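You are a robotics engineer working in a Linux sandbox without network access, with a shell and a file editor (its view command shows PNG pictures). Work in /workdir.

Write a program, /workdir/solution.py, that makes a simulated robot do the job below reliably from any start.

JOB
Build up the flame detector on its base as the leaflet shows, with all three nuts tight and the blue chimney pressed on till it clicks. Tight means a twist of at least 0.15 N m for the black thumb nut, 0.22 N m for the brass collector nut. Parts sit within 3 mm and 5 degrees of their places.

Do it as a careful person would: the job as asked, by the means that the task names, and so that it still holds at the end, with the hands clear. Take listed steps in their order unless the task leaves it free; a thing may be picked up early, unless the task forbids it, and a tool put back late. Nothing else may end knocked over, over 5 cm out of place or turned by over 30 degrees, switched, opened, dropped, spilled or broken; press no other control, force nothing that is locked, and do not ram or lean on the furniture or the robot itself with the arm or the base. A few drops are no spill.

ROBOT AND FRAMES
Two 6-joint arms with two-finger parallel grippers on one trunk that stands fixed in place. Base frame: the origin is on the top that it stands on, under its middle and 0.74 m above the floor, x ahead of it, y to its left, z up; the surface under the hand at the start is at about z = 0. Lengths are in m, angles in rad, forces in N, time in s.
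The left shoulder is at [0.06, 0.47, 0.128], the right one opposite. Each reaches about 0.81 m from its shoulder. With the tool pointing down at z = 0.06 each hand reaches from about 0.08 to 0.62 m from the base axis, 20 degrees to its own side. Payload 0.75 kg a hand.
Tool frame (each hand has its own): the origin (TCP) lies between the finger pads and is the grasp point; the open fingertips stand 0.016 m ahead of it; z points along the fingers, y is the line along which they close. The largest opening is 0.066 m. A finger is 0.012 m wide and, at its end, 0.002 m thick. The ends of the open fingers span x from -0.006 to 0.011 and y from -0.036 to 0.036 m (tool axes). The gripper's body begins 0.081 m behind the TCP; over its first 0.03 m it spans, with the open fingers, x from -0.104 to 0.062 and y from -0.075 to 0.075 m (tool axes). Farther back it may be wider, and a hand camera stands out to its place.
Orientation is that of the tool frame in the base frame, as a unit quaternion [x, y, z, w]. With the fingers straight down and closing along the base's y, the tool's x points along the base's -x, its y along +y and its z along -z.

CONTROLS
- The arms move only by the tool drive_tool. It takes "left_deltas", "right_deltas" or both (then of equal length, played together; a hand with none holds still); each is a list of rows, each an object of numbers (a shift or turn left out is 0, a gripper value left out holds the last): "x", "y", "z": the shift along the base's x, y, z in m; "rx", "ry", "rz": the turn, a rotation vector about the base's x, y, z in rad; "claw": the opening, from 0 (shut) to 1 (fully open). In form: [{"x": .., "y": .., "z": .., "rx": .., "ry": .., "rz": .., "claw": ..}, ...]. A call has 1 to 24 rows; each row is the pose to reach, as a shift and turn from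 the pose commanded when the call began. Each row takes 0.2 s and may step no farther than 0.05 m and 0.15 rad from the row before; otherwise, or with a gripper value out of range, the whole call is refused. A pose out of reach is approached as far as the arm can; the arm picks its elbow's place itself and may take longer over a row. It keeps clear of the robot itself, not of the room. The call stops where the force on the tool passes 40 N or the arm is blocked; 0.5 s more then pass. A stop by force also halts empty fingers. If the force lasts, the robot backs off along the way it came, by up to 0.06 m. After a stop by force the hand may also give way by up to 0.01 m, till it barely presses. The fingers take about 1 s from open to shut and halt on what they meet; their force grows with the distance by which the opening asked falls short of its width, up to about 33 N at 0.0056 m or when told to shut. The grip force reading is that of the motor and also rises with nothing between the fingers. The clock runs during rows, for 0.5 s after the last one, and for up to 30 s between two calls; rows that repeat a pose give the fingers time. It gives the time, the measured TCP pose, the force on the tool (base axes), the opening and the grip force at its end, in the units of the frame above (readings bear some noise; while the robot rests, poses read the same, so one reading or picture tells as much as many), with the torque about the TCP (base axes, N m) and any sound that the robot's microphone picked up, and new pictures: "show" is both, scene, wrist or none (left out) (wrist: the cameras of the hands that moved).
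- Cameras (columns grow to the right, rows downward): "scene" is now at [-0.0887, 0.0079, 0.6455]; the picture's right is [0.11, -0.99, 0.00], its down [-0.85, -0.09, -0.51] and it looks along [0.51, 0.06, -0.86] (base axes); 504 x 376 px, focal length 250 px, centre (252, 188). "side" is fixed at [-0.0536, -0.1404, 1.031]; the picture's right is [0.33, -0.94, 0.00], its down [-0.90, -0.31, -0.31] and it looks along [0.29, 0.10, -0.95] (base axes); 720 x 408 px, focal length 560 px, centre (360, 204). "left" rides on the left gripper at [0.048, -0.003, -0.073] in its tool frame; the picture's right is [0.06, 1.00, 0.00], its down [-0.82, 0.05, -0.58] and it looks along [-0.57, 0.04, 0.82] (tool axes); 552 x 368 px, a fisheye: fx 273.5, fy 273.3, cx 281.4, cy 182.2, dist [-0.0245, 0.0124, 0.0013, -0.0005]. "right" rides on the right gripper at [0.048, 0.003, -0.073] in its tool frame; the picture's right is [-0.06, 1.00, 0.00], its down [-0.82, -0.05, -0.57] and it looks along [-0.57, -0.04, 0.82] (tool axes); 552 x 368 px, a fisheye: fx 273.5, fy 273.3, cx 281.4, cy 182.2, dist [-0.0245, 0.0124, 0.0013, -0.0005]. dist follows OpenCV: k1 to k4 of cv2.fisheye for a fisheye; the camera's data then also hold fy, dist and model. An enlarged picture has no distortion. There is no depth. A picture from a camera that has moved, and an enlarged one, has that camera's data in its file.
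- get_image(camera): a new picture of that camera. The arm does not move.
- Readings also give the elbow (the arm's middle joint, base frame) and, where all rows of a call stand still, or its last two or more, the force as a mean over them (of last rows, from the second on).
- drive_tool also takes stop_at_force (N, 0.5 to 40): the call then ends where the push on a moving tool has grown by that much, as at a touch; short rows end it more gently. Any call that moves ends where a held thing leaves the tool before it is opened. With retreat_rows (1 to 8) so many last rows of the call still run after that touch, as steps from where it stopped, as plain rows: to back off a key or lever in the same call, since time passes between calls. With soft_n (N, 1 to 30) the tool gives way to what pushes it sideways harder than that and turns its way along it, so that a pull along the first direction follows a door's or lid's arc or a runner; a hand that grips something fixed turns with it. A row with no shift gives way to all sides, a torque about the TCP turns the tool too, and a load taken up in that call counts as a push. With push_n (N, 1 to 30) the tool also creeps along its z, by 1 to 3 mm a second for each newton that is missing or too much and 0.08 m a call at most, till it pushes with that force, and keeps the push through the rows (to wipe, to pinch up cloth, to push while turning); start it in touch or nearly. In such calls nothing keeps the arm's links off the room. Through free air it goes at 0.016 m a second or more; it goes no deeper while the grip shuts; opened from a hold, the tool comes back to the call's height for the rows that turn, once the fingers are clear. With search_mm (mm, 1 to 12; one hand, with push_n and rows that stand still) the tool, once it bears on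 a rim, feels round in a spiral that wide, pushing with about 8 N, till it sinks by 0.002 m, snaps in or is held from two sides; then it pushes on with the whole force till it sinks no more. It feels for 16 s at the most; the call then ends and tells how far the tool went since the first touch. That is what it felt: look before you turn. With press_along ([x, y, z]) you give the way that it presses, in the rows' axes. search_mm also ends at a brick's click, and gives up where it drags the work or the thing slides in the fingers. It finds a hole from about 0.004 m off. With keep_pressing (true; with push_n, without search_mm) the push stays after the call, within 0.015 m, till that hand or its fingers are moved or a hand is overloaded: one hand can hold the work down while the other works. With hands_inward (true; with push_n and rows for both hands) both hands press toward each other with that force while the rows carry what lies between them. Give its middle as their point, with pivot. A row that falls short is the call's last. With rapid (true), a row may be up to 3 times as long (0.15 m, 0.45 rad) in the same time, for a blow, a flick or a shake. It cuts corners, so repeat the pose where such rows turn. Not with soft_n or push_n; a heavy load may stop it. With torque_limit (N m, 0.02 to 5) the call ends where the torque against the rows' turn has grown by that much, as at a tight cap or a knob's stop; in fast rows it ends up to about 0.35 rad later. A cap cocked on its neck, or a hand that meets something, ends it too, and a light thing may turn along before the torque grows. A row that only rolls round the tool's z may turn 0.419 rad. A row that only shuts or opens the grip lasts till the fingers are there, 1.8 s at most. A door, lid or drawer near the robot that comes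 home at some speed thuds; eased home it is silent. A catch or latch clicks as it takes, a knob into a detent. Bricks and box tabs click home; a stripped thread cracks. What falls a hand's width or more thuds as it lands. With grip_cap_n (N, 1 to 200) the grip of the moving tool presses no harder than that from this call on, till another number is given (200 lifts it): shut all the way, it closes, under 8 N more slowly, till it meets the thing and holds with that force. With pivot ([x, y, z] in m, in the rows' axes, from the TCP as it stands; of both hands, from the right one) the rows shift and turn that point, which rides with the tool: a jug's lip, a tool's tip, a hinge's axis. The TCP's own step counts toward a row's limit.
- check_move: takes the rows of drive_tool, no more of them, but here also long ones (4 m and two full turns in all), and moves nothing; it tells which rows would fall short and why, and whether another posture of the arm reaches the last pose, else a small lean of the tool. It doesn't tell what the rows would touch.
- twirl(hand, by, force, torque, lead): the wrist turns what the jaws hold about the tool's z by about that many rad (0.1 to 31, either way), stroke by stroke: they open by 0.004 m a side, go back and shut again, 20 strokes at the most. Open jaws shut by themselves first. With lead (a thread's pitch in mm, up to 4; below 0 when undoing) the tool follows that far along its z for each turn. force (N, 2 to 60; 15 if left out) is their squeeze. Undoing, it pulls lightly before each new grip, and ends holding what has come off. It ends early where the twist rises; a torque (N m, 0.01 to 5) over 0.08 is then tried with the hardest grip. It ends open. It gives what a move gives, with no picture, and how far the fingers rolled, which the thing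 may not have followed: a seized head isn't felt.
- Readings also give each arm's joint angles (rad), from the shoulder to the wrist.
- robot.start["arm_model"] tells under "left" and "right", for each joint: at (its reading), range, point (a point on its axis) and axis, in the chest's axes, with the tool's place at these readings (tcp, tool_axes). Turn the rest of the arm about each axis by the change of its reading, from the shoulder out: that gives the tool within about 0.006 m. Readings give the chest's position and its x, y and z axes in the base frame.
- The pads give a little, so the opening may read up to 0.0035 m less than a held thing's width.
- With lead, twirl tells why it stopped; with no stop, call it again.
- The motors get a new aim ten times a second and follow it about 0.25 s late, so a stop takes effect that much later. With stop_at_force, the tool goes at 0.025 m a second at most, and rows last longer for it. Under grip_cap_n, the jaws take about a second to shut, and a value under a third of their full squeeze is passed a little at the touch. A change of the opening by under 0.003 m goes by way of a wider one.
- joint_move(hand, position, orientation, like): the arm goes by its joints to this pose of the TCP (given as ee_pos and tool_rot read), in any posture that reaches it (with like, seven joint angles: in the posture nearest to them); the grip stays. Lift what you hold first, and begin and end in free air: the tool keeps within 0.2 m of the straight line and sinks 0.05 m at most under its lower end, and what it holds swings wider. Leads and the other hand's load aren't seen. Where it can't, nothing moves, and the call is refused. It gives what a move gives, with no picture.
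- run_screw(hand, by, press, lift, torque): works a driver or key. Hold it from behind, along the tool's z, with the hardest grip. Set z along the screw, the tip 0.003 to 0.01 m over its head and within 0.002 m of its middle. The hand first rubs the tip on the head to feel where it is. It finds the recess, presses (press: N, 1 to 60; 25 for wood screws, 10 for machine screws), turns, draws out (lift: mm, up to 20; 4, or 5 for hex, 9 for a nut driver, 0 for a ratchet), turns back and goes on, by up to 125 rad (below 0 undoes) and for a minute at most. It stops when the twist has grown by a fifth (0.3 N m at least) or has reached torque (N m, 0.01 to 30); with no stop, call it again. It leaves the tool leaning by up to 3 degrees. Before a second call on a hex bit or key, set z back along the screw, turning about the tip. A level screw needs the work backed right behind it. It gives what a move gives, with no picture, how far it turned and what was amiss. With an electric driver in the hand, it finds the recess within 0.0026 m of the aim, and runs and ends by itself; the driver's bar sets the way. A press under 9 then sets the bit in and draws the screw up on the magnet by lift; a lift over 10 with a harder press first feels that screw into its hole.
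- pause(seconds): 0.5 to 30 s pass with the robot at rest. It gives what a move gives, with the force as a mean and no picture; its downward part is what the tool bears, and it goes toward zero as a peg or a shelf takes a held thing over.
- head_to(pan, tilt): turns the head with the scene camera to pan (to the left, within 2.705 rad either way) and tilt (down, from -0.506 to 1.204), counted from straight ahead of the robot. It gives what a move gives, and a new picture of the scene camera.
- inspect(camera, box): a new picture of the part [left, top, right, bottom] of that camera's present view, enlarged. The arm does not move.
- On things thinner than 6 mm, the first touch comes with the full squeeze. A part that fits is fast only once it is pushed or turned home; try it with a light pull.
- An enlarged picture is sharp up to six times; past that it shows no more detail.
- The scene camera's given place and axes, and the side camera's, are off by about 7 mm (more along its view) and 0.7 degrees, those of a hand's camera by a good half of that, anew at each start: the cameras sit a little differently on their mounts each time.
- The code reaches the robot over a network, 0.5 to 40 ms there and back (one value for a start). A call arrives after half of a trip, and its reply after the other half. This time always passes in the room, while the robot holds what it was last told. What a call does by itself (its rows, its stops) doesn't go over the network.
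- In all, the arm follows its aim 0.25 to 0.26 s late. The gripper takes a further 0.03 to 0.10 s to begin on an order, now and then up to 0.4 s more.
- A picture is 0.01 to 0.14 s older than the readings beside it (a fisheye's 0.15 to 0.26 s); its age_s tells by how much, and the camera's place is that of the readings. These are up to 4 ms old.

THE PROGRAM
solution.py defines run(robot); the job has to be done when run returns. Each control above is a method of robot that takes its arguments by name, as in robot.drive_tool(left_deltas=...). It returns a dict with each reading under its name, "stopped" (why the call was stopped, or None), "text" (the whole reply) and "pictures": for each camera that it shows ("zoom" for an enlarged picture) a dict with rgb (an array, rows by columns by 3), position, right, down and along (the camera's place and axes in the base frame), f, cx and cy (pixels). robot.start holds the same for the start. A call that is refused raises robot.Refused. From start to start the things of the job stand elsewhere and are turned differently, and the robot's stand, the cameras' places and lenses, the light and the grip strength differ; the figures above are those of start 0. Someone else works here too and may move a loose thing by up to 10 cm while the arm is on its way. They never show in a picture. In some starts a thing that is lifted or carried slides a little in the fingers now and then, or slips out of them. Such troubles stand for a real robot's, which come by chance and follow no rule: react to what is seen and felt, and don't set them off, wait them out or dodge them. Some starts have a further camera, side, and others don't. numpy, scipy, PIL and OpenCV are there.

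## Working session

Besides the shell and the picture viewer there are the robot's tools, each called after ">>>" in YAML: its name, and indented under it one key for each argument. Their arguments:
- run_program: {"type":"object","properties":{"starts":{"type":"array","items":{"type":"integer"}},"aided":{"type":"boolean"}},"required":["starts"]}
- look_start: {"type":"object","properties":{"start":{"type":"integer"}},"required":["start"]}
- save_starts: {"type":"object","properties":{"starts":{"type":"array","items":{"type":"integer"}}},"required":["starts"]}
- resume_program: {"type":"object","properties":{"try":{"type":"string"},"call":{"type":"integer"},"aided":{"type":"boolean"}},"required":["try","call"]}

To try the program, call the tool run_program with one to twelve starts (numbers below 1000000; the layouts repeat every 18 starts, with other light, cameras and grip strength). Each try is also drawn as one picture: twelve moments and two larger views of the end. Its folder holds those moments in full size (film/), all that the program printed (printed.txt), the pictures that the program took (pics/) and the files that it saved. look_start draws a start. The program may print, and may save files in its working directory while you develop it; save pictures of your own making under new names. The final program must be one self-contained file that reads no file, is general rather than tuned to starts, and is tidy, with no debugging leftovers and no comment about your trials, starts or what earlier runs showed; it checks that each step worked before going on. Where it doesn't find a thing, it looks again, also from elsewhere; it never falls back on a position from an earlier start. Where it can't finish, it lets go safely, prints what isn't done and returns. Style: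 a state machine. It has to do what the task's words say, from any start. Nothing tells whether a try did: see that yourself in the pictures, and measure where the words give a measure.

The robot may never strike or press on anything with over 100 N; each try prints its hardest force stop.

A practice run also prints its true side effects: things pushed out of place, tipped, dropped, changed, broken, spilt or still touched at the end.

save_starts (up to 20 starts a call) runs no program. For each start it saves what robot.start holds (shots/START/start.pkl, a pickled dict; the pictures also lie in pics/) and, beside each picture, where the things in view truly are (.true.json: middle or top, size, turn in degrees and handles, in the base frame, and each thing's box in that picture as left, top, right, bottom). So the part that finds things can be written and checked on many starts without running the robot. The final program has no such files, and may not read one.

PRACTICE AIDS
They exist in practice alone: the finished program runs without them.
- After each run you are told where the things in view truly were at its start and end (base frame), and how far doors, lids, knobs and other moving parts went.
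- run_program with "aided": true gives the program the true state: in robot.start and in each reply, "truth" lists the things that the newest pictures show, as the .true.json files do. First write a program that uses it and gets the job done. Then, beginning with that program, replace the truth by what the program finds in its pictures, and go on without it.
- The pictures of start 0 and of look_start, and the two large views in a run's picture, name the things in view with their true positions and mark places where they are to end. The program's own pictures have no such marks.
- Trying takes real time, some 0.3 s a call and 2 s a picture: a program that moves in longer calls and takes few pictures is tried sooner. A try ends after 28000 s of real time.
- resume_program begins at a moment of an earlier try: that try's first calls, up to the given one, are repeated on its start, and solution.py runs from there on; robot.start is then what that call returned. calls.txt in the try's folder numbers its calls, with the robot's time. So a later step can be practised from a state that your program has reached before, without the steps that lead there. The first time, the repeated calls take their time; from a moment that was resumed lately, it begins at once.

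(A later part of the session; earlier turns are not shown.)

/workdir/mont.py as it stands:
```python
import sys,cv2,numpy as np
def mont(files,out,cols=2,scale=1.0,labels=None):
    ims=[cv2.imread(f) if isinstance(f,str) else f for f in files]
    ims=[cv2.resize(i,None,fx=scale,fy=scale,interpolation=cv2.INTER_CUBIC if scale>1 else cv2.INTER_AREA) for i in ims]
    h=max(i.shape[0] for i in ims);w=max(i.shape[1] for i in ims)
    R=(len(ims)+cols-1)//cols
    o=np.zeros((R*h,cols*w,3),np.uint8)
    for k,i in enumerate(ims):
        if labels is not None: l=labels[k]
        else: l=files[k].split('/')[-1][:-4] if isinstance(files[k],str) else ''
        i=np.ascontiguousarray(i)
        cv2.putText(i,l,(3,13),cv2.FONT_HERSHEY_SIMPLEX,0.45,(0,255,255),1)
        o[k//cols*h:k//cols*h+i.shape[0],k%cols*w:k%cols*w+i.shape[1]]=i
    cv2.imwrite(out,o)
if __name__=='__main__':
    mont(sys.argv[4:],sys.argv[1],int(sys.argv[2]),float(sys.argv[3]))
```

```bash
cd /workdir && sed -n 303,490p src/g_job.py
```

```text
            self.look_down(arm, shifted(T, 0.035 * Z) @ pose(R=about_z(turn)))
            off = self.observe_tube()
            if max(abs(off), abs(before)) < IN_LINE:
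                break
            before = self.nudge(np.sign(off)) if abs(off) > IN_LINE else off
        self.in_line = True
        return self.screw

    def loosen(self):
        """Undoes the brass nut so that the tube can be centred: short strokes with the hardest grip free it."""
        nut = self.world.fitted.pop()
        self.thing = Thing(nut.kind, self.world.base @ nut.T, caught=True)
        span, wide = min(self.straddle()[2], 1.2), nut.kind.width + 7 * MM
        if not any(self.arm.roll([(wide, 0.2), (0, 0)]) > -0.6 * self.step.twist for _ in range(3)):
            print(f"The {nut.kind.name} does not come loose.")
            self.world.fitted.append(nut)
            return self.give_up
        for _ in range(int(2 * np.pi * LOOSE / PITCH / span)):
            self.arm.roll([(wide, span), (0, 0)], gentle_grip(nut.kind))
        self.let_go(self.thing.T)
        return self.centre

    def press(self):
        """Presses the part down until it clicks, or with twice the force that a click takes. If it fails to stay
        clicked twice over, the tube is not in line."""
        if self.held is None:
            self.straddle()
            self.arm.grip(0)
        else:
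            self.thing.T = self.arm.tool @ self.held
        arm = self.arm
        for _ in range(8):
            if self.clicked or arm.force[2] > CLICK_FORCE:
                break
            arm.push(-5 * MM * Z, CLICK_FORCE)
        arm.drive([np.r_[0.3 * MM * max(0.0, arm.force[2]) * Z, 0, 0, 0]] * 2)
        self.let_go(self.thing.T)
        self.presses += 1
        self.in_line = self.clicked or self.presses % 2 == 1
        return self.check

    def recover(self):
        """Gets the hand clear. Now and then it also makes sure that the part before is still in its place."""
        arm, world = self.arm, self.world
        if self.held is not None and self.holding():
            self.lift()
            return self.survey
        self.held = None
        arm.grip(arm.opening + 8 * MM)
        arm.rise(0.04)
        if world.fitted and self.setbacks[len(world.fitted)] % 5 == 0:
            world.fitted.pop()
            self.fast = True
            return self.check
        near_seat = self.calibrated and length((world.base @ self.step.seat - arm.tool)[:2, 3]) < 0.03
        return self.check if near_seat else self.survey

    def finish(self):
        self.park()
        if not self.clicked:
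            self.world.fitted.pop()
            return self.again(self.check)
        print("The flame detector is built up.")
        return None

    def give_up(self):
        print("Not done:", ", ".join(step.kind.name for step in STEPS[len(self.world.fitted):]))
        if self.held is not None and self.holding():
            self.lift()
            self.lay(self.planner.parting(self.arm, self.thing, self.held))
        else:
            self.held = None
            self.arm.grip(self.arm.opening + 8 * MM)
            self.arm.rise(0.05)
        self.park()

    # ----- Moving

    def go(self, arm, goal, opening=None):
        """Takes a hand over to the goal, or a little above it; a hand that holds a part keeps its grip."""
        goal, laden = shifted(goal, arm.droop(goal) * Z), arm is self.arm and self.held is not None
        load = apply(self.held, self.thing.kind.points) if laden else np.zeros((0, 3))
        near = length(gap(arm.tool, goal)[:2]) < 0.015 and length(gap(arm.tool, goal)[3:]) < 0.2
        via = () if near else self.planner.route(arm, goal, opening or arm.opening, load)
        arm.approach(goal, via, opening=None if laden else opening)

    def go_and_look(self, arms, point, distance, turn, lean=0.0, opening=FULL_OPENING, watched=False):
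        found = self.planner.viewpoint(arms, point, distance, turn, lean)[1]
        if found is None:
            raise Setback("no hand can get a view of that place")
        self.employ(found[0], point, watched)
        self.go(*found, opening)

    def allowed_grasp(self, thing):
        """The best grasp that does not bring the hand too near the robot's own body."""
        for _ in range(12):
            grasp = self.planner.plan(self.step, thing)[1]
            if grasp is None:
                break
            arm, above = grasp.arm, grasp.tool(thing.T, grasp.rise)
            self.employ(arm, thing.middle, watched=False)
            if arm.may_pass([*self.planner.route(arm, above, grasp.opening), above, grasp.tool(thing.T, -2 * MM)]):
                return grasp
            self.planner.failures.append((arm, grasp.tool(thing.T), np.inf))
        raise Setback(f"no hand can get at the {thing.kind.name}")

    def reach_for(self, thing):
        """Brings an open hand over the part and has it look again, until the part lies as planned. Gives the grasp."""
        for _ in range(3):
            grasp, planned = self.allowed_grasp(thing), thing.T
            self.go(grasp.arm, grasp.tool(thing.T, grasp.rise + 10 * MM), grasp.opening)
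            if self.examine(rough=False):
                if length(gap(planned, thing.T)[:3]) < 11 * MM and length(gap(planned, thing.T)[3:]) < 12 * DEG:
                    return grasp
            elif not self.examine(rough=True):
                break
        raise self.doubt()

    def doubt(self):
        """The setback of a part that is not where it was seen; the next survey will pass over that place."""
        self.scene.doubted.append(self.thing)
        return Setback(f"the {self.thing.kind.name} is not where it was seen")

    def withdraw(self, arm, goal):
        if length(gap(arm.tool, goal)[:3]) > 0.03:
            self.go(arm, goal, FULL_OPENING)

    def parking(self, arm):
        return pose([0.25, np.sign(arm.shoulder[1]) * 0.45, 0.22], DOWN)

    def park(self):
        for arm in self.arms:
            self.withdraw(arm, self.parking(arm))

    def employ(self, arm, point, watched):
        """Makes this the working arm. The other watches the assembly from its own side, or keeps out of the way."""
        if arm is not self.arm:
            self.arm, self.other, self.link = arm, self.arm, -self.link
        base, there = self.world.base[:3, 3], self.other.tool[:3, 3]
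        towards = self.other.outward(base)
        post = pose([*(base - 0.28 * level(towards))[:2], 0.16], about_z(towards) @ about_y(-0.4) @ DOWN)
        if watched:
            self.withdraw(self.other, post)
        elif length((there - point)[:2]) < 0.27 or length((there - base)[:2]) < 0.25:
            self.withdraw(self.other, post if length((post[:3, 3] - point)[:2]) > 0.27 else self.parking(self.other))

    def holding(self):
        return self.arm.squeeze > 4 and abs(self.arm.opening + 1.5 * MM - self.thing.kind.width) < 3.5 * MM

    def lift(self):
        """Lifts the held part off the table, or clear of the assembly."""
        points = apply(self.arm.tool @ self.held, self.thing.kind.points)
        at_assembly = BASE.distance(apply(inv(self.world.base), points * [1, 1, 0] + 0.01 * Z)).min() < 0
        clear = self.step.clear + BASE_FEET + 12 * MM - points[:, 2].min()
        self.arm.rise(max(0.01, clear) if at_assembly else 0.025)

    def lay(self, goal):
        """Lowers the held part onto the table with the tool at this pose, and lets it go."""
        arm, thing = self.arm, self.thing
        self.employ(arm, goal[:3, 3], watched=False)
        self.go(arm, shifted(goal, 15 * MM * Z))
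        for _ in range(2):
            if arm.tool[2, 3] > goal[2, 3] + 2 * MM:
                arm.push(-Z * (arm.tool[2, 3] - goal[2, 3] + 4 * MM), 5)
        thing.T, thing.caught = arm.tool @ self.held, False
        self.world.loose.append(thing)
        self.let_go(thing.T)

    def let_go(self, T):
        """Opens the fingers and lifts them clear of the part at this pose."""
        arm, kind = self.arm, self.thing.kind
        self.held = None
        arm.grip(kind.width + 8 * MM)
        grasp = Grasp(arm, Thing(kind, T), inv(arm.tool) @ T, arm.opening)
        arm.rise(grasp.rise + 14 * MM, grasp.up)
        arm.approach(shifted(arm.tool, 10 * MM * Z), opening=FULL_OPENING)

    def look_down(self, arm, T):
        """Takes an open hand to this pose on the base, to find the part that has been set on the assembly."""
        self.employ(arm, self.world.base[:3, 3], watched=True)
        self.go(arm, self.world.base @ T, self.step.kind.width + 9 * MM)
        found = self.observe_placed()
        if found is None:
            raise Setback(f"the {self.step.kind.name} is no longer on the assembly")
        self.thing.T = found

    def straddle(self):
        """Brings open fingers down round the part that has been set on the assembly, from straight above.
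```

```bash
cd /workdir && sed 's/  */ /g' runs/019_start51/trace.txt | cut -c1-220 | head -120
```

```text
0 == SURVEY 0 left t 0.0
11 == CALIBRATE 0 left t 8.8
21 offsets [-0.2 0.2 -0.2 0.4 -0.9 -1.8] [-0. -0. -0. -0. -0. 0.] base [257.6 -41.1] -0.5
32 offsets [-0.4 0. 0.1 0.4 -1. -1.7] [-2.1 -0.5 0.6 3.6 1.6 -3.6] base [255.3 -41.3] -0.8
32 parts gask [0 2 0] 2/0 nut [-1 -1 2] 89/90 chim [ 1 -2 0] 1/0 hous [2 1 3] 1/0 insu [ 1 -2 0] 1/0 insu [ 1 -2 0] 1/0 nut [ 2 -1 0] 3/0 nut [ 1 -2 0] 4/0 tube [ 0 -2 -1] 1/0 jet [ 0 -2 0] 0/0 []
32 == CHOOSE 0 right t 61.5
32 plan 0.7 right lean 0 tool [0.0, -0.0, -1.0] open 25 cpu 1.0
34 exam flame jet True 0.39 mid [166.5 -98.8 14.5] tilt 8 moved [ 1.1 7.2 -5.2] err [ 1.5 5.2 -5.5] tilt 0
34 == PICK 0 right t 89.6
34 plan 0.8 right lean 0 tool [-0.02, -0.03, -1.0] open 25 cpu 1.0
37 exam flame jet True 0.41 mid [ 165. -101.8 16.2] tilt 1 moved [ 0.1 0.1 -1. ] err [ 0. 2.2 -3.8] tilt 0
39 settle calls 2 miss [-0.1 0.2 -0.3] [0.2 0.3 0.3]
40 push [ -0.2 0.1 -22.4] went [ -0.3 0. -22.3] F [-0.3 0. 2.4] w 24.7 [] TRUE [-90. -64. -4.4] yaw 75 tilt 0 base [255. -40.] -90
42 rise 25 went [-0.9 -1.6 23.5] w 8.8 []
42 == CARRY 0 right t 109.9
43 in hand 0.49 held [ 3. -0.1 5.7] axis [ 1.1 -0.1] change [ 0.8 -0. -5.5] [-0.1 -1. -0.5] w 8.8
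43 == HOVER 0 right t 109.9
48 obs [0.51, 0.76, (0.58, 0.49)] p [ 1.6 3.5 71.6] tilt 2.2 yaw -0.1 change [-0.1 -0. 0.3] [0. 0.1 0.4] TRUE [ 1. 3. 71.6] yaw 60 tilt 2 base [255. -40.] -90
48 == INSERT 0 right t 114.8
49 settle calls 1 miss [-0.1 0.1 -0.5] [ 0.1 -0.1 -0.4]
53 obs [0.49, 0.7, (0.55, 0.54)] p [ 0.1 -0.2 52. ] tilt 0.6 yaw 0.5 change [ 0.2 0. -0.3] [-0.1 0.1 -0.2] TRUE [ 0. 0. 51.6] yaw 61 tilt 0 base [255. -40.] -90
54 settle calls 1 miss [-0.4 0.1 -0.3] [ 0.1 -0. 0. ]
55 push [ -0.1 -0.1 -24.4] went [ -0.4 -0.3 -19.7] F [-0.1 -1.2 -2.1] w 8.8 ['stopped in row 22 (right hand): the force on the tool changed by as much as was asked; the'] TRUE [ 0. 0. 31.6] yaw 60 tilt 0 base [255. -40.]
56 push [-0. -0. -4.6] went [0. 0.1 0.2] F [-0.1 0. 1. ] w 8.8 [] TRUE [ 0. 0. 31.6] yaw 60 tilt 0 base [255. -40.] -90
60 obs [0.5, 0.74, (0.55, 0.5)] p [-0.2 -0.3 32.2] tilt 0.3 yaw -0.0 change [-0.1 -0. 0.1] [-0. -0.1 0.2] TRUE [ 0. 0. 31.6] yaw 60 tilt 0 base [255. -40.] -90
62 rise 42 went [-1.1 -1.2 40. ] w 17.5 []
63 == CHECK 0 right t 136.9
67 placed [0.49, 0.74, (0.59, 0.5)] p [ 0. 0.3 27.9] tilt 0.4 yaw -0.2 TRUE [ 0. 0. 27.6] yaw 60 tilt 0 base [255. -40.] -90
67 ## Step 1 is done: the flame jet is in its place.
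67 == CHOOSE 1 right t 136.9
67 plan 1.9 left lean 0 tool [0.01, 0.03, -1.0] open 61 cpu 0.1
70 exam red gasket True 0.90 mid [221.3 243.6 19.2] tilt 1 moved [ 1.9 -1.9 -0.1] err [ 2.3 -0.4 0.2] tilt 0
70 == PICK 1 left t 148.0
70 plan 2.7 left lean 0 tool [-0.02, -0.0, -1.0] open 61 cpu 0.1
73 exam red gasket True 0.82 mid [221.5 243.9 19.3] tilt 0 moved [0.3 0.3 0.1] err [ 2.5 -0.1 0.3] tilt 0
74 settle calls 1 miss [ 0.4 0.4 -0.6] [-0.3 -0. -0.2]
75 push [ -0.2 0. -11.9] went [ -0.1 1. -12.5] F [ 0.3 -1.1 2.2] w 61.0 [] TRUE [-36. 284. 14.] yaw -1 tilt 0 base [255. -40.] -90
77 rise 25 went [-1.4 2.8 24.9] w 44.6 []
77 == CARRY 1 left t 162.9
78 in hand 0.72 held [1. 0.1 8.9] axis [ 0.2 -0.5] change [-0.4 0.1 -0.5] [-0.5 0.1 0.1] w 44.6
78 == HOVER 1 left t 162.9
81 obs [0.62, 0.87, (0.61, 0.67)] p [ -4.7 -14.8 90.8] tilt 1.8 yaw -0.9 change [0.1 0.1 0.5] [-0.3 -0.8 0.1] TRUE [ 1. -5. 86.] yaw 0 tilt 1 base [255. -40.] -90
81 == INSERT 1 left t 168.1
85 ## Step 2: the left hand does not get to its place.
85 == RECOVER 1 left t 181.1
87 rise 40 went [-2.4 1.6 34.7] w 8.9 []
87 == CHECK 1 left t 185.0
89 placed [0.58, 0.71, (0.56, 0.33)] NONE TRUE [13. 45. 62.] yaw 4 tilt 97 base [255. -40.] -90
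92 placed [0.55, 0.61, (0.53, 0.47)] NONE TRUE [10. 45. 62.] yaw 4 tilt 103 base [255. -40.] -90
92 ## The red gasket is not in its place.
92 == SURVEY 1 left t 192.8
104 parts nut [-1 -2 2] 89/90 chim [ 1 -2 0] 1/0 hous [2 1 3] 1/0 insu [ 1 -2 0] 1/0 insu [ 1 -2 0] 1/0 nut [ 2 -1 0] 2/0 nut [ 1 -2 0] 4/0 tube [-1 -2 -1] 0/0 MISSING ['red gasket']
104 == CHOOSE 1 left t 208.1
104 == SEARCH 1 left t 208.1
109 placed [0.49, 0.66, (0.47, 0.33)] NONE TRUE [10. 45. 62.] yaw 4 tilt 103 base [255. -40.] -90
111 parts MISSING ['red gasket']
113 parts MISSING ['red gasket']
116 parts MISSING ['red gasket']
118 parts MISSING ['red gasket']
121 parts MISSING ['red gasket']
123 parts MISSING ['red gasket']
125 parts MISSING ['red gasket']
127 parts MISSING ['red gasket']
129 parts MISSING ['red gasket']
131 parts MISSING ['red gasket']
133 parts MISSING ['red gasket']
136 parts MISSING ['red gasket']
136 ## No red gasket is to be seen.
136 == SURVEY 1 right t 306.1
148 parts nut [-1 -2 2] 89/90 chim [ 1 -2 0] 1/0 hous [2 1 3] 1/0 insu [ 1 -2 0] 1/0 insu [ 1 -2 0] 1/0 nut [ 2 -1 0] 2/0 nut [ 1 -2 0] 4/0 tube [-1 -2 -1] 0/0 MISSING ['red gasket']
148 == CHOOSE 1 right t 319.3
148 == SEARCH 1 right t 319.3
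153 placed [0.49, 0.67, (0.49, 0.34)] NONE TRUE [10. 45. 62.] yaw 4 tilt 103 base [255. -40.] -90
155 parts MISSING ['red gasket']
157 parts MISSING ['red gasket']
160 parts MISSING ['red gasket']
162 parts MISSING ['red gasket']
165 parts MISSING ['red gasket']
167 parts MISSING ['red gasket']
169 parts MISSING ['red gasket']
171 parts MISSING ['red gasket']
173 parts MISSING ['red gasket']
175 parts MISSING ['red gasket']
177 parts MISSING ['red gasket']
180 parts MISSING ['red gasket']
180 ## No red gasket is to be seen.
180 == SURVEY 1 right t 407.5
192 parts nut [-1 -2 2] 89/90 chim [ 1 -2 0] 1/0 hous [2 1 3] 1/0 insu [ 1 -2 0] 1/0 insu [ 1 -2 0] 1/0 nut [ 2 -1 0] 2/0 nut [ 1 -2 0] 4/0 tube [-1 -2 -1] 1/0 MISSING ['red gasket']
192 == CHOOSE 1 right t 421.0
192 == SEARCH 1 right t 421.0
197 placed [0.48, 0.65, (0.5, 0.34)] NONE TRUE [10. 45. 62.] yaw 4 tilt 103 base [255. -40.] -90
199 parts MISSING ['red gasket']
201 parts MISSING ['red gasket']
204 parts MISSING ['red gasket']
206 parts MISSING ['red gasket']
209 parts MISSING ['red gasket']
211 parts MISSING ['red gasket']
213 parts MISSING ['red gasket']
215 parts MISSING ['red gasket']
217 parts MISSING ['red gasket']
219 parts MISSING ['red gasket']
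221 parts MISSING ['red gasket']
224 parts MISSING ['red gasket']
224 ## No red gasket is to be seen.
224 == SURVEY 1 right t 510.1
236 parts nut [-1 -2 2] 89/90 chim [ 1 -2 0] 1/0 hous [2 1 3] 1/0 insu [ 1 -2 0] 1/0 insu [ 1 -2 0] 1/0 nut [ 2 -1 0] 2/0 nut [ 1 -2 0] 4/0 tube [-1 -2 -1] 1/0 MISSING ['red gasket']
236 == CHOOSE 1 right t 522.9
236 == SEARCH 1 right t 522.9
241 placed [0.49, 0.66, (0.49, 0.32)] NONE TRUE [10. 45. 62.] yaw 4 tilt 103 base [255. -40.] -90
243 parts MISSING ['red gasket']
245 parts MISSING ['red gasket']
248 parts MISSING ['red gasket']
250 parts MISSING ['red gasket']
253 parts MISSING ['red gasket']
255 parts MISSING ['red gasket']
257 parts MISSING ['red gasket']
259 parts MISSING ['red gasket']
261 parts MISSING ['red gasket']
263 parts MISSING ['red gasket']
265 parts MISSING ['red gasket']
```

```bash
cd /workdir && cat src/d_arm.py
```

```text
# ---------------------------------------------------------------------------
# An arm with its gripper and hand camera
# ---------------------------------------------------------------------------

FULL_OPENING = 66 * MM
FINGERTIP = 16 * MM
DOWN = np.diag([-1.0, 1.0, -1.0])
ROW_NAMES = ("x", "y", "z", "rx", "ry", "rz")
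JOINT_RANGES = np.array([(-2.9, 2.9), (-1.5, 1.35), (0.4, 2.75), (-1.7, 1.7), (0.25, 2.1), (-2.9, 2.9)])
JOINT_PLAY = np.array([0.022, 0.045, 0.025, 0.025, 0.025, 0.03])
SHOULDER_PLAY = np.array([0, 0.028, 0, 0, 0, 0])
SHOULDER_LAG = 0.034
SLACK = 15 * MM
STRIDE = 30 * MM
ROLL_STIFFNESS = 6.8

# Sections of a finger in the tool frame (mm): z, least and greatest x, inner and outer y from the pad.
FINGER = np.array([(16, -1.6, 8.4, 0, 1.6), (-10, -10.8, 13.5, 2.5, 13.3),
                   (-50, -25, 22, 6, 32), (-81, -25, 22, 6, 32)])


def fingers(opening):
    """Both fingers in the tool frame: their ends with edges, the rest as a screen."""
    solids = []
    for side in (-1, 1):
        end, middle, root = [[(x, side * (y + opening / 2 / MM), z) for y in (y0, y1) for x in (x1, x0)]
                             for z, x0, x1, y0, y1 in FINGER[:3]]
        solids += [Hull(end + middle, [(0, 1), (0, 2), (1, 5), (2, 6)]), Hull(middle + root)]
    return Body(*solids)


@lru_cache(None)
def hand_points(opening):
    """Points on the gripper's outside, in the tool frame."""
    points = [grid(np.linspace(-104, 62, 12), np.linspace(-75, 75, 11), [-81]),
              grid(np.linspace(-104, 62, 7), np.linspace(-75, 75, 7), [-115]),
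              grid([35, 48, 62], [-20, 0, 20], [-68]), grid([-45, 0, 45], [-45, 0, 45], [-150, -200])]
    for z in (16, 13, 10, 6, 2, -3, -10, -18, -28, -39, -52, -66):
        x0, x1, y0, y1 = [np.interp(-z, -FINGER[:, 0], FINGER[:, k]) for k in range(1, 5)]
        across = np.linspace(y0, y1, 3) + opening / 2 / MM
        points.append(grid(np.linspace(x0, x1, 5), np.r_[across, -across], [z]))
    return np.vstack(points) * MM


class Setback(Exception):
    """A step cannot go on as it was begun."""


class Arm:
    """Poses are those of the true tool: the joint readings corrected by the estimated offsets."""

    def __init__(self, robot, side, sounds):
        self.robot, self.side, self.sounds = robot, side, sounds
        model = robot.start["arm_model"][side]
        shoulder, elbow, wrist, tcp = np.array([model["point"][k] for k in (1, 3, 5)] + [model["tcp"]])
        self.shoulder = shoulder + robot.start["chest position"]
        self.lengths = np.linalg.norm([elbow - shoulder, wrist - elbow, tcp - wrist], axis=1)
        self.offsets = np.zeros(6)
        self.note(robot.start)
        self.command = self.forward(self.q)
        self.lens = robot.start["pictures"][side]
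        self.mount = inv(self.tool) @ camera_pose(self.lens)

    def forward(self, q):
        upper, fore = about_z(q[0]) @ about_y(q[1]), about_z(q[0]) @ about_y(q[1] + q[2])
        R = fore @ about_z(q[3]) @ about_y(q[4]) @ about_z(q[5])
        return pose(self.shoulder + np.array([upper[:, 2], fore[:, 2], R[:, 2]]).T @ self.lengths, R)

    def joints(self, T):
        upper, fore, hand = self.lengths
        w = T[:3, 3] - hand * T[:3, 2] - self.shoulder
        bend = np.arccos(np.clip((w @ w - upper ** 2 - fore ** 2) / (2 * upper * fore), -1, 1))
        lean = np.arctan2(np.hypot(w[0], w[1]), w[2]) - np.arctan2(fore * np.sin(bend), upper + fore * np.cos(bend))
        R = (about_z(heading(w)) @ about_y(lean + bend)).T @ T[:3, :3]
        return np.array([heading(w), lean, bend, heading(R[:, 2]), np.arctan2(np.hypot(R[0, 2], R[1, 2]), R[2, 2]),
                         np.arctan2(R[2, 1], -R[2, 0])])

    def leeway(self, q):
        """How far (rad) this posture keeps the joints from the ends of their useful ranges."""
        return min((q - self.offsets - JOINT_RANGES[:, 0]).min(), (JOINT_RANGES[:, 1] - q + self.offsets).min())

    def outward(self, point):
        return heading(point - self.shoulder)

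    def note(self, reply):
        def reading(name):
            return reply[f"{self.side}_{name}"]
        self.q = self.joints(pose(reading("ee_pos"), Rotation.from_quat(reading("tool_rot")).as_matrix()))
        self.opening, self.squeeze = reading("grip_width"), reading("grip_force")
        self.joint_angles = reading("joint angles")
        self.force, self.torque = np.array(reading("contact_force")), np.array(reading("ft_torque"))
        self.sounds.extend(re.findall("snap|click|pop", str(reply.get("heard"))))

    @property
    def tool(self):
        return self.forward(self.q + self.offsets)

    def deltas(self, steps, openings=None):
        """The rows of a call: steps from the present pose, with one opening for all or one for each."""
        rows = [dict(zip(ROW_NAMES, map(float, step))) for step in steps]
        if openings is not None:
            claws = np.broadcast_to(np.clip(np.array(openings) / FULL_OPENING, 0, 1), len(rows))
            rows = [dict(row, claw=float(claw)) for row, claw in zip(rows, claws)]
        return {f"{self.side}_deltas": rows}

    def drive(self, steps, openings=None, **options):
        reply = self.robot.drive_tool(**self.deltas(steps, openings), **options)
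        self.note(reply)
        self.command = nudged(self.command, steps[-1])
        if reply["stopped"] or length(gap(self.command, self.forward(self.q))[3:]) > 6 * DEG:
            self.command = self.forward(self.q)
        if reply["stopped"] and "left the tool" in reply["stopped"]:
            raise Setback("the part slipped out of the fingers")
        return reply

    def line(self, start, goal, pace=STRIDE):
        """Postures along a straight line, with the wrist turning the way its joints allow."""
        q0, q1, shift = self.joints(start), self.joints(goal), (goal - start)[:3, 3]
        count = int(length(shift) / pace) + 1
        while True:
            poses = [pose(start[:3, 3] + share * shift, self.forward(q0 + share * (q1 - q0))[:3, :3])
                     for share in np.linspace(0, 1, count + 1)]
            if max(length(gap(a, b)[3:]) for a, b in zip(poses, poses[1:])) < 0.12:
                return [self.joints(T) for T in poses[1:]]
            count += 1 + count // 5

    def through(self, poses):
        """Postures from here through these poses, with a short rest at each."""
        postures = []
        for start, goal in zip([self.tool, *poses], poses):
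            postures += self.line(start, goal) + [self.joints(goal)]
        return postures

    def steps(self, postures):
        return [gap(self.forward(self.q), self.forward(q - self.offsets)) for q in postures]

    def may_pass(self, poses):
        """Whether the robot, which keeps clear of its own body, would let the hand go through these poses."""
        postures = self.through(poses)
        postures = [postures[k] for k in np.linspace(0, len(postures) - 1, 24).astype(int)]
        return "robot's body" not in self.robot.check_move(**self.deltas(self.steps(postures)))["text"]

    def play(self, postures, opening=None):
        """Moves through free air along these postures, in as many calls as it takes. A call ends at a posture that is
        out of reach; a few such are left out."""
        misses = 0
        while postures and misses < 4:
            count = len(postures) % 22 or 22
            batch = self.line(self.tool, self.forward(postures[0]), 45 * MM) + postures[1:count]
            reply = self.drive(self.steps(batch[:24]), opening)
            if reply["stopped"]:
                raise Setback(f"the {self.side} arm was stopped on its way")
            short = re.search(r"out of reach\D*(\d+)", reply["text"])
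            postures = batch[int(short[1]) + 1 if short else 24:] + postures[count:]
            misses += bool(short)

    def run_up(self, goal):
        """The joint offsets from which every joint meets the goal as it will go on moving on the way down."""
        onward = self.joints(shifted(goal, -2 * MM * Z)) - self.joints(goal)
        moves = np.abs(onward) > 2e-4
        return -np.where(moves, np.sign(onward), 0.8) * np.maximum(np.abs(onward) * 8, JOINT_PLAY)

    def droop(self, goal):
        """How far below the goal the hand may come to rest: the shoulder lags where it has to lift on the way down."""
        return SHOULDER_LAG * length((goal[:3, 3] - self.shoulder)[:2]) * (self.run_up(goal)[1] > 0)

    def approach(self, goal, via=(), straight=0.0, opening=None):
        """Comes down to the goal, the last stretch straight, with the friction and play of all joints taken up."""
        above = shifted(goal, straight * Z)
        q, back = self.joints(above), self.run_up(above)
        if straight and not via:
            via = [shifted(self.tool, (straight + SLACK) * Z)]
        postures = self.through([*via, self.forward(q + back)]) + [q + share * back for share in (0.7, 0.4, 0.15)]
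        self.play(postures + self.line(above, goal, 8 * MM) + [self.joints(goal)] * 2, opening)

    def settle(self, goal, within, tries, straight=0.0, point=np.zeros(3)):
        """Repeats the approach until this point of the tool rests at its goal; each try allows a little more.
        A small miss is partly chance, so only a part of it is made up for."""
        for attempt in range(tries):
            step = gap(self.tool, goal)
            self.approach(nudged(self.tool, step * (0.6 if length(step[:3]) < 2.5 * MM else 1)), straight=straight)
            miss = apply(goal, point) - apply(self.tool, point)
            if length(miss[:2]) < within * (1 + 0.15 * attempt) and abs(miss[2]) < 2.5 * MM \
                    and length(gap(self.tool, goal)[3:]) < 1.2 * DEG:
                return
        if length(miss[:2]) > 3 * MM or abs(miss[2]) > 6 * MM:
            raise Setback(f"the {self.side} hand does not get to its place")

    def push(self, shift, force):
        """Moves straight on by this shift, or until the hand meets this force."""
        count = int(np.clip(length(shift) / MM, 2, 22))
        steps = [np.r_[shift * min(k, count) / count, 0, 0, 0] for k in range(1, count + 2)]
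        return self.drive(steps, stop_at_force=force)

    def rise(self, height, way=Z):
        """Lifts the hand straight. The shoulder takes up its play first, or the other joints would swing the hand."""
        origin = self.forward(self.q)
        shares = np.linspace(0, 1, min(int(height / (8 * MM)) + 2, 22))
        postures = [self.joints(shifted(origin, way * height * share)) - SHOULDER_PLAY for share in (*shares, 1)]
        self.drive([gap(origin, self.forward(q)) for q in postures])

    def pin_command(self):
        """Commands the pose that is read. A stop leaves the command unknown, and a roll must be about its very axis."""
        T = self.forward(self.q)
        with suppress(self.robot.Refused):
            self.note(self.robot.joint_move(hand=self.side, position=T[:3, 3].tolist(), like=list(self.joint_angles),
                                            orientation=Rotation.from_matrix(T[:3, :3]).as_quat().tolist()))
            self.command = T

    def roll(self, strokes, force=200, sink=0.0):
        """Rolls the wrist alone. For each (opening, angle from here) the fingers are set, then the hand rolls there.
        Gives the twist against a forward roll at the end, from the motors' torque and from the wrist's lag."""
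        axis, here, steps, openings = self.command[:3, 2], 0.0, [], []
        for opening, turn in strokes:
            turns = np.linspace(here, turn, int(np.ceil(abs(turn - here) / 0.41)) + 1)
            steps += [np.r_[axis * sink * (len(steps) + k > 0), axis * a] for k, a in enumerate(turns)]
            openings += [opening] * len(turns)
            here = turn
        if self.drive(steps + steps[-1:] * 2, openings + openings[-1:] * 2, grip_cap_n=force)["stopped"]:
            raise Setback("the hand was stopped while it turned")
        return 0.35 * -self.torque @ axis + 0.65 * ROLL_STIFFNESS * (self.joints(self.command) - self.q)[5]

    def grip(self, opening, force=200):
        self.drive(np.zeros((2, 6)), opening, grip_cap_n=force)

    def look(self, points, margin):
        """An enlarged picture of the hand camera round these points."""
        camera = self.tool @ self.mount
        local = apply(inv(camera), points)
        off_axis = np.arctan2(np.hypot(local[:, 0], local[:, 1]), local[:, 2])
        bent = off_axis * np.polyval([*self.lens["dist"][::-1], 1], off_axis ** 2)
        pixels = self.lens["f"] * (bent / np.hypot(local[:, 0], local[:, 1]))[:, None] * local[:, :2]
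        pixels += self.lens["cx"], self.lens["cy"]
        margin *= self.lens["f"] / np.linalg.norm(local, axis=1).mean()
        size = np.array(self.lens["rgb"].shape[1::-1])
        low, high = np.clip(pixels.min(0) - margin, 0, size), np.clip(pixels.max(0) + margin, 0, size)
        half = np.clip((high - low) / 2, 35, 180)
        centre = np.clip((low + high) / 2, half, size - half)
        reply = self.robot.inspect(camera=self.side, box=[int(v) for v in (*(centre - half), *(centre + half))])
        return View(reply["pictures"]["zoom"], camera)

    def hand(self, opening=None):
        return fingers(self.opening if opening is None else opening), self.tool

    def find_fingers(self):
        """Corrects the camera's place on the hand by where it sees the fingertips."""
        body, T = self.hand()
        view = self.look(apply(T, grid([-0.02, 0.015], [-0.6 * self.opening, 0.6 * self.opening], [0.01])), 8 * MM)
        found = locate(view, body, nearer_and_farther(view, T, (0.9, 0.95, 1, 1.05, 1.1)), 14 * MM,
                       Belief(6 * MM, 0.1 * DEG), peaks=1)
        if found.support > 0.6:
            self.mount = inv(found.T) @ view.T
        return found.support > 0.6
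```

```bash
cd /workdir && sed -n 78,92p runs/019_start51/calls.txt | cut -c1-400; cat dev/calls.py; ls runs/019_start51 | head -30; cat dev/record.py
```

```text
78 162.9 s inspect
79 168.1 s drive_tool
80 168.2 s inspect
81 168.2 s inspect
82 172.2 s drive_tool
83 174.9 s drive_tool
84 178.1 s drive_tool
85 181.1 s drive_tool
86 182.9 s drive_tool
87 185.0 s drive_tool
88 185.0 s inspect
89 185.0 s inspect
90 192.8 s drive_tool
91 192.8 s inspect
92 192.8 s inspect
"""calls.py run from to [rows] : the drives of a run"""
import pickle,sys,numpy as np
np.set_printoptions(precision=3,suppress=True,linewidth=200)
L=pickle.load(open(f'/workdir/runs/{sys.argv[1]}/log.pkl','rb'))
for i in range(int(sys.argv[2]),int(sys.argv[3])+1):
    n,k,r=L[i]
    if n=='inspect': continue
    side='left' if 'left_deltas' in k or k.get('hand')=='left' else 'right'
    ex=[l[:170] for l in r.get('text','').split('\n') if l.strip() and not l.startswith(('left_','right_','chest','head','t:','left joints','right joints','stops so'))]
    print(i,n,side,len(k.get(side+'_deltas',[])),r.get('t'),r.get(side+'_ee_pos'),r.get(side+'_joint angles'),r.get(side+'_contact_force'),ex)
    if len(sys.argv)>4 and str(i) in sys.argv[4:]:
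        for row in k[side+'_deltas']: print('    ',np.array(list(row.values())))
0032_scene.jpg
0034_exam.jpg
0037_exam.jpg
0043_held.jpg
0048_obs.jpg
0053_obs.jpg
0060_obs.jpg
0067_placed.jpg
0070_exam.jpg
0073_exam.jpg
0078_held.jpg
0081_obs.jpg
0089_placed.jpg
0092_placed.jpg
0104_scene.jpg
0109_placed.jpg
0111_scene.jpg
0113_scene.jpg
0116_scene.jpg
0118_scene.jpg
0121_scene.jpg
0123_scene.jpg
0125_scene.jpg
0127_scene.jpg
0129_scene.jpg
0131_scene.jpg
0133_scene.jpg
0136_scene.jpg
0148_scene.jpg
0153_placed.jpg


# ---- dev only: log all calls ----
import pickle as _pickle, time as _time
_LIMIT=6500
class _Late(Exception): pass
class _Recorder:
    def __init__(s,robot):
        s.t0=_time.time(); s._r=robot; s.start=robot.start; s.Refused=robot.Refused; s.log=[]; s._rec('start',{},robot.start)
    def _rec(s,name,kw,r):
        d={k:v for k,v in r.items() if k!='pictures'}
        d['pictures']={c:{a:b for a,b in p.items() if a!='rgb'} for c,p in r.get('pictures',{}).items()}
        s.log.append((name,kw,d))
    def __getattr__(s,name):
        def call(**kw):
            try: r=getattr(s._r,name)(**kw)
            except s.Refused as e:
                s.log.append((name,kw,{'refused':str(e),'pictures':{}})); print('  #%d REFUSED'%(len(s.log)-1),name,e); raise
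            s._rec(name,kw,r)
            if _time.time()-s.t0>_LIMIT: raise _Late()
            if r.get('stopped') and 'stop_at_force' not in kw: _say('STOPPED',name,r['stopped'])
            return r
        return call
_run=run
def run(robot):
    rec=_Recorder(robot); t0=_time.time()
    try: _run(rec)
    except _Late: print('DEV TIME LIMIT')
    finally:
        _pickle.dump(rec.log,open('log.pkl','wb')); _pickle.dump(_states,open('states.pkl','wb')); print('calls',len(rec.log),'wall',round(_time.time()-t0),'cpu',round(_time.process_time()))
```

```bash
cd /workdir && python3 dev/calls.py 019_start51 76 87 82 83; python3 mont.py /tmp/m.png 2 0.8 runs/019_start51/0081_obs.jpg runs/019_start51/0089_placed.jpg
```

```text
76 drive_tool left 2 161.2 [0.2207, 0.2453, 0.0286] [0.948, -0.007, 0.0, 2.309, 0.005, 0.864, -0.684] [0.6, -0.1, 5.3] []
77 drive_tool left 6 162.9 [0.2192, 0.2481, 0.0535] [0.946, -0.079, 0.0, 2.285, 0.005, 0.955, -0.688] [0.9, 0.5, -3.4] []
79 drive_tool left 22 168.1 [0.2575, -0.043, 0.1013] [1.201, 0.763, 0.0, 0.819, 0.007, 1.564, -0.408] [0.3, 0.4, 1.3] []
82 drive_tool left 11 172.2 [0.263, -0.0303, 0.08] [1.187, 0.733, 0.0, 0.944, -0.003, 1.482, -0.408] [0.6, -0.8, 11.5] []
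     [-0.     0.     0.027  0.    -0.    -0.001]
     [-0.     0.     0.027  0.    -0.    -0.001]
     [-0.007  0.009  0.017 -0.011  0.008  0.024]
     [-0.007  0.009  0.017 -0.011  0.008  0.024]
     [-0.003  0.01   0.006  0.001  0.006  0.022]
     [ 0.     0.012 -0.005  0.014  0.004  0.02 ]
     [ 0.003  0.013 -0.014  0.024  0.003  0.018]
     [ 0.005  0.014 -0.025  0.03   0.003  0.017]
     [ 0.005  0.014 -0.031  0.03   0.003  0.017]
     [ 0.005  0.014 -0.031  0.03   0.003  0.017]
     [ 0.005  0.014 -0.031  0.03   0.003  0.017]
83 drive_tool left 11 174.9 [0.2613, -0.0291, 0.0787] [1.187, 0.73, 0.0, 0.955, 0.0, 1.48, -0.401] [-2.5, 3.8, 21.9] []
     [-0.     0.     0.027 -0.     0.    -0.001]
     [-0.     0.     0.027 -0.     0.    -0.001]
     [-0.013 -0.004  0.038 -0.028  0.011  0.01 ]
     [-0.013 -0.004  0.038 -0.028  0.011  0.01 ]
     [-0.009 -0.002  0.027 -0.016  0.009  0.008]
     [-0.005 -0.001  0.016 -0.003  0.007  0.006]
     [-0.002  0.001  0.007  0.007  0.006  0.004]
     [-0.     0.002 -0.004  0.013  0.006  0.003]
     [-0.     0.002 -0.01   0.013  0.006  0.003]
     [-0.     0.002 -0.01   0.013  0.006  0.003]
     [-0.     0.002 -0.01   0.013  0.006  0.003]
84 drive_tool left 11 178.1 [0.2568, -0.029, 0.0611] [1.194, 0.756, 0.0, 0.965, 0.002, 1.468, -0.412] [-3.4, 1.3, 16.0] []
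85 drive_tool left 12 181.1 [0.2701, -0.0259, 0.0611] [1.171, 0.761, 0.0, 0.955, -0.005, 1.468, -0.408] [0.1, -0.7, 6.4] []
86 drive_tool left 2 182.9 [0.2739, -0.0251, 0.0611] [1.166, 0.761, 0.0, 0.956, -0.009, 1.463, -0.405] [1.5, -0.1, 1.0] []
87 drive_tool left 8 185.0 [0.2715, -0.0235, 0.0958] [1.169, 0.747, 0.0, 0.867, -0.009, 1.58, -0.407] [0.8, -1.1, -2.5] []
```

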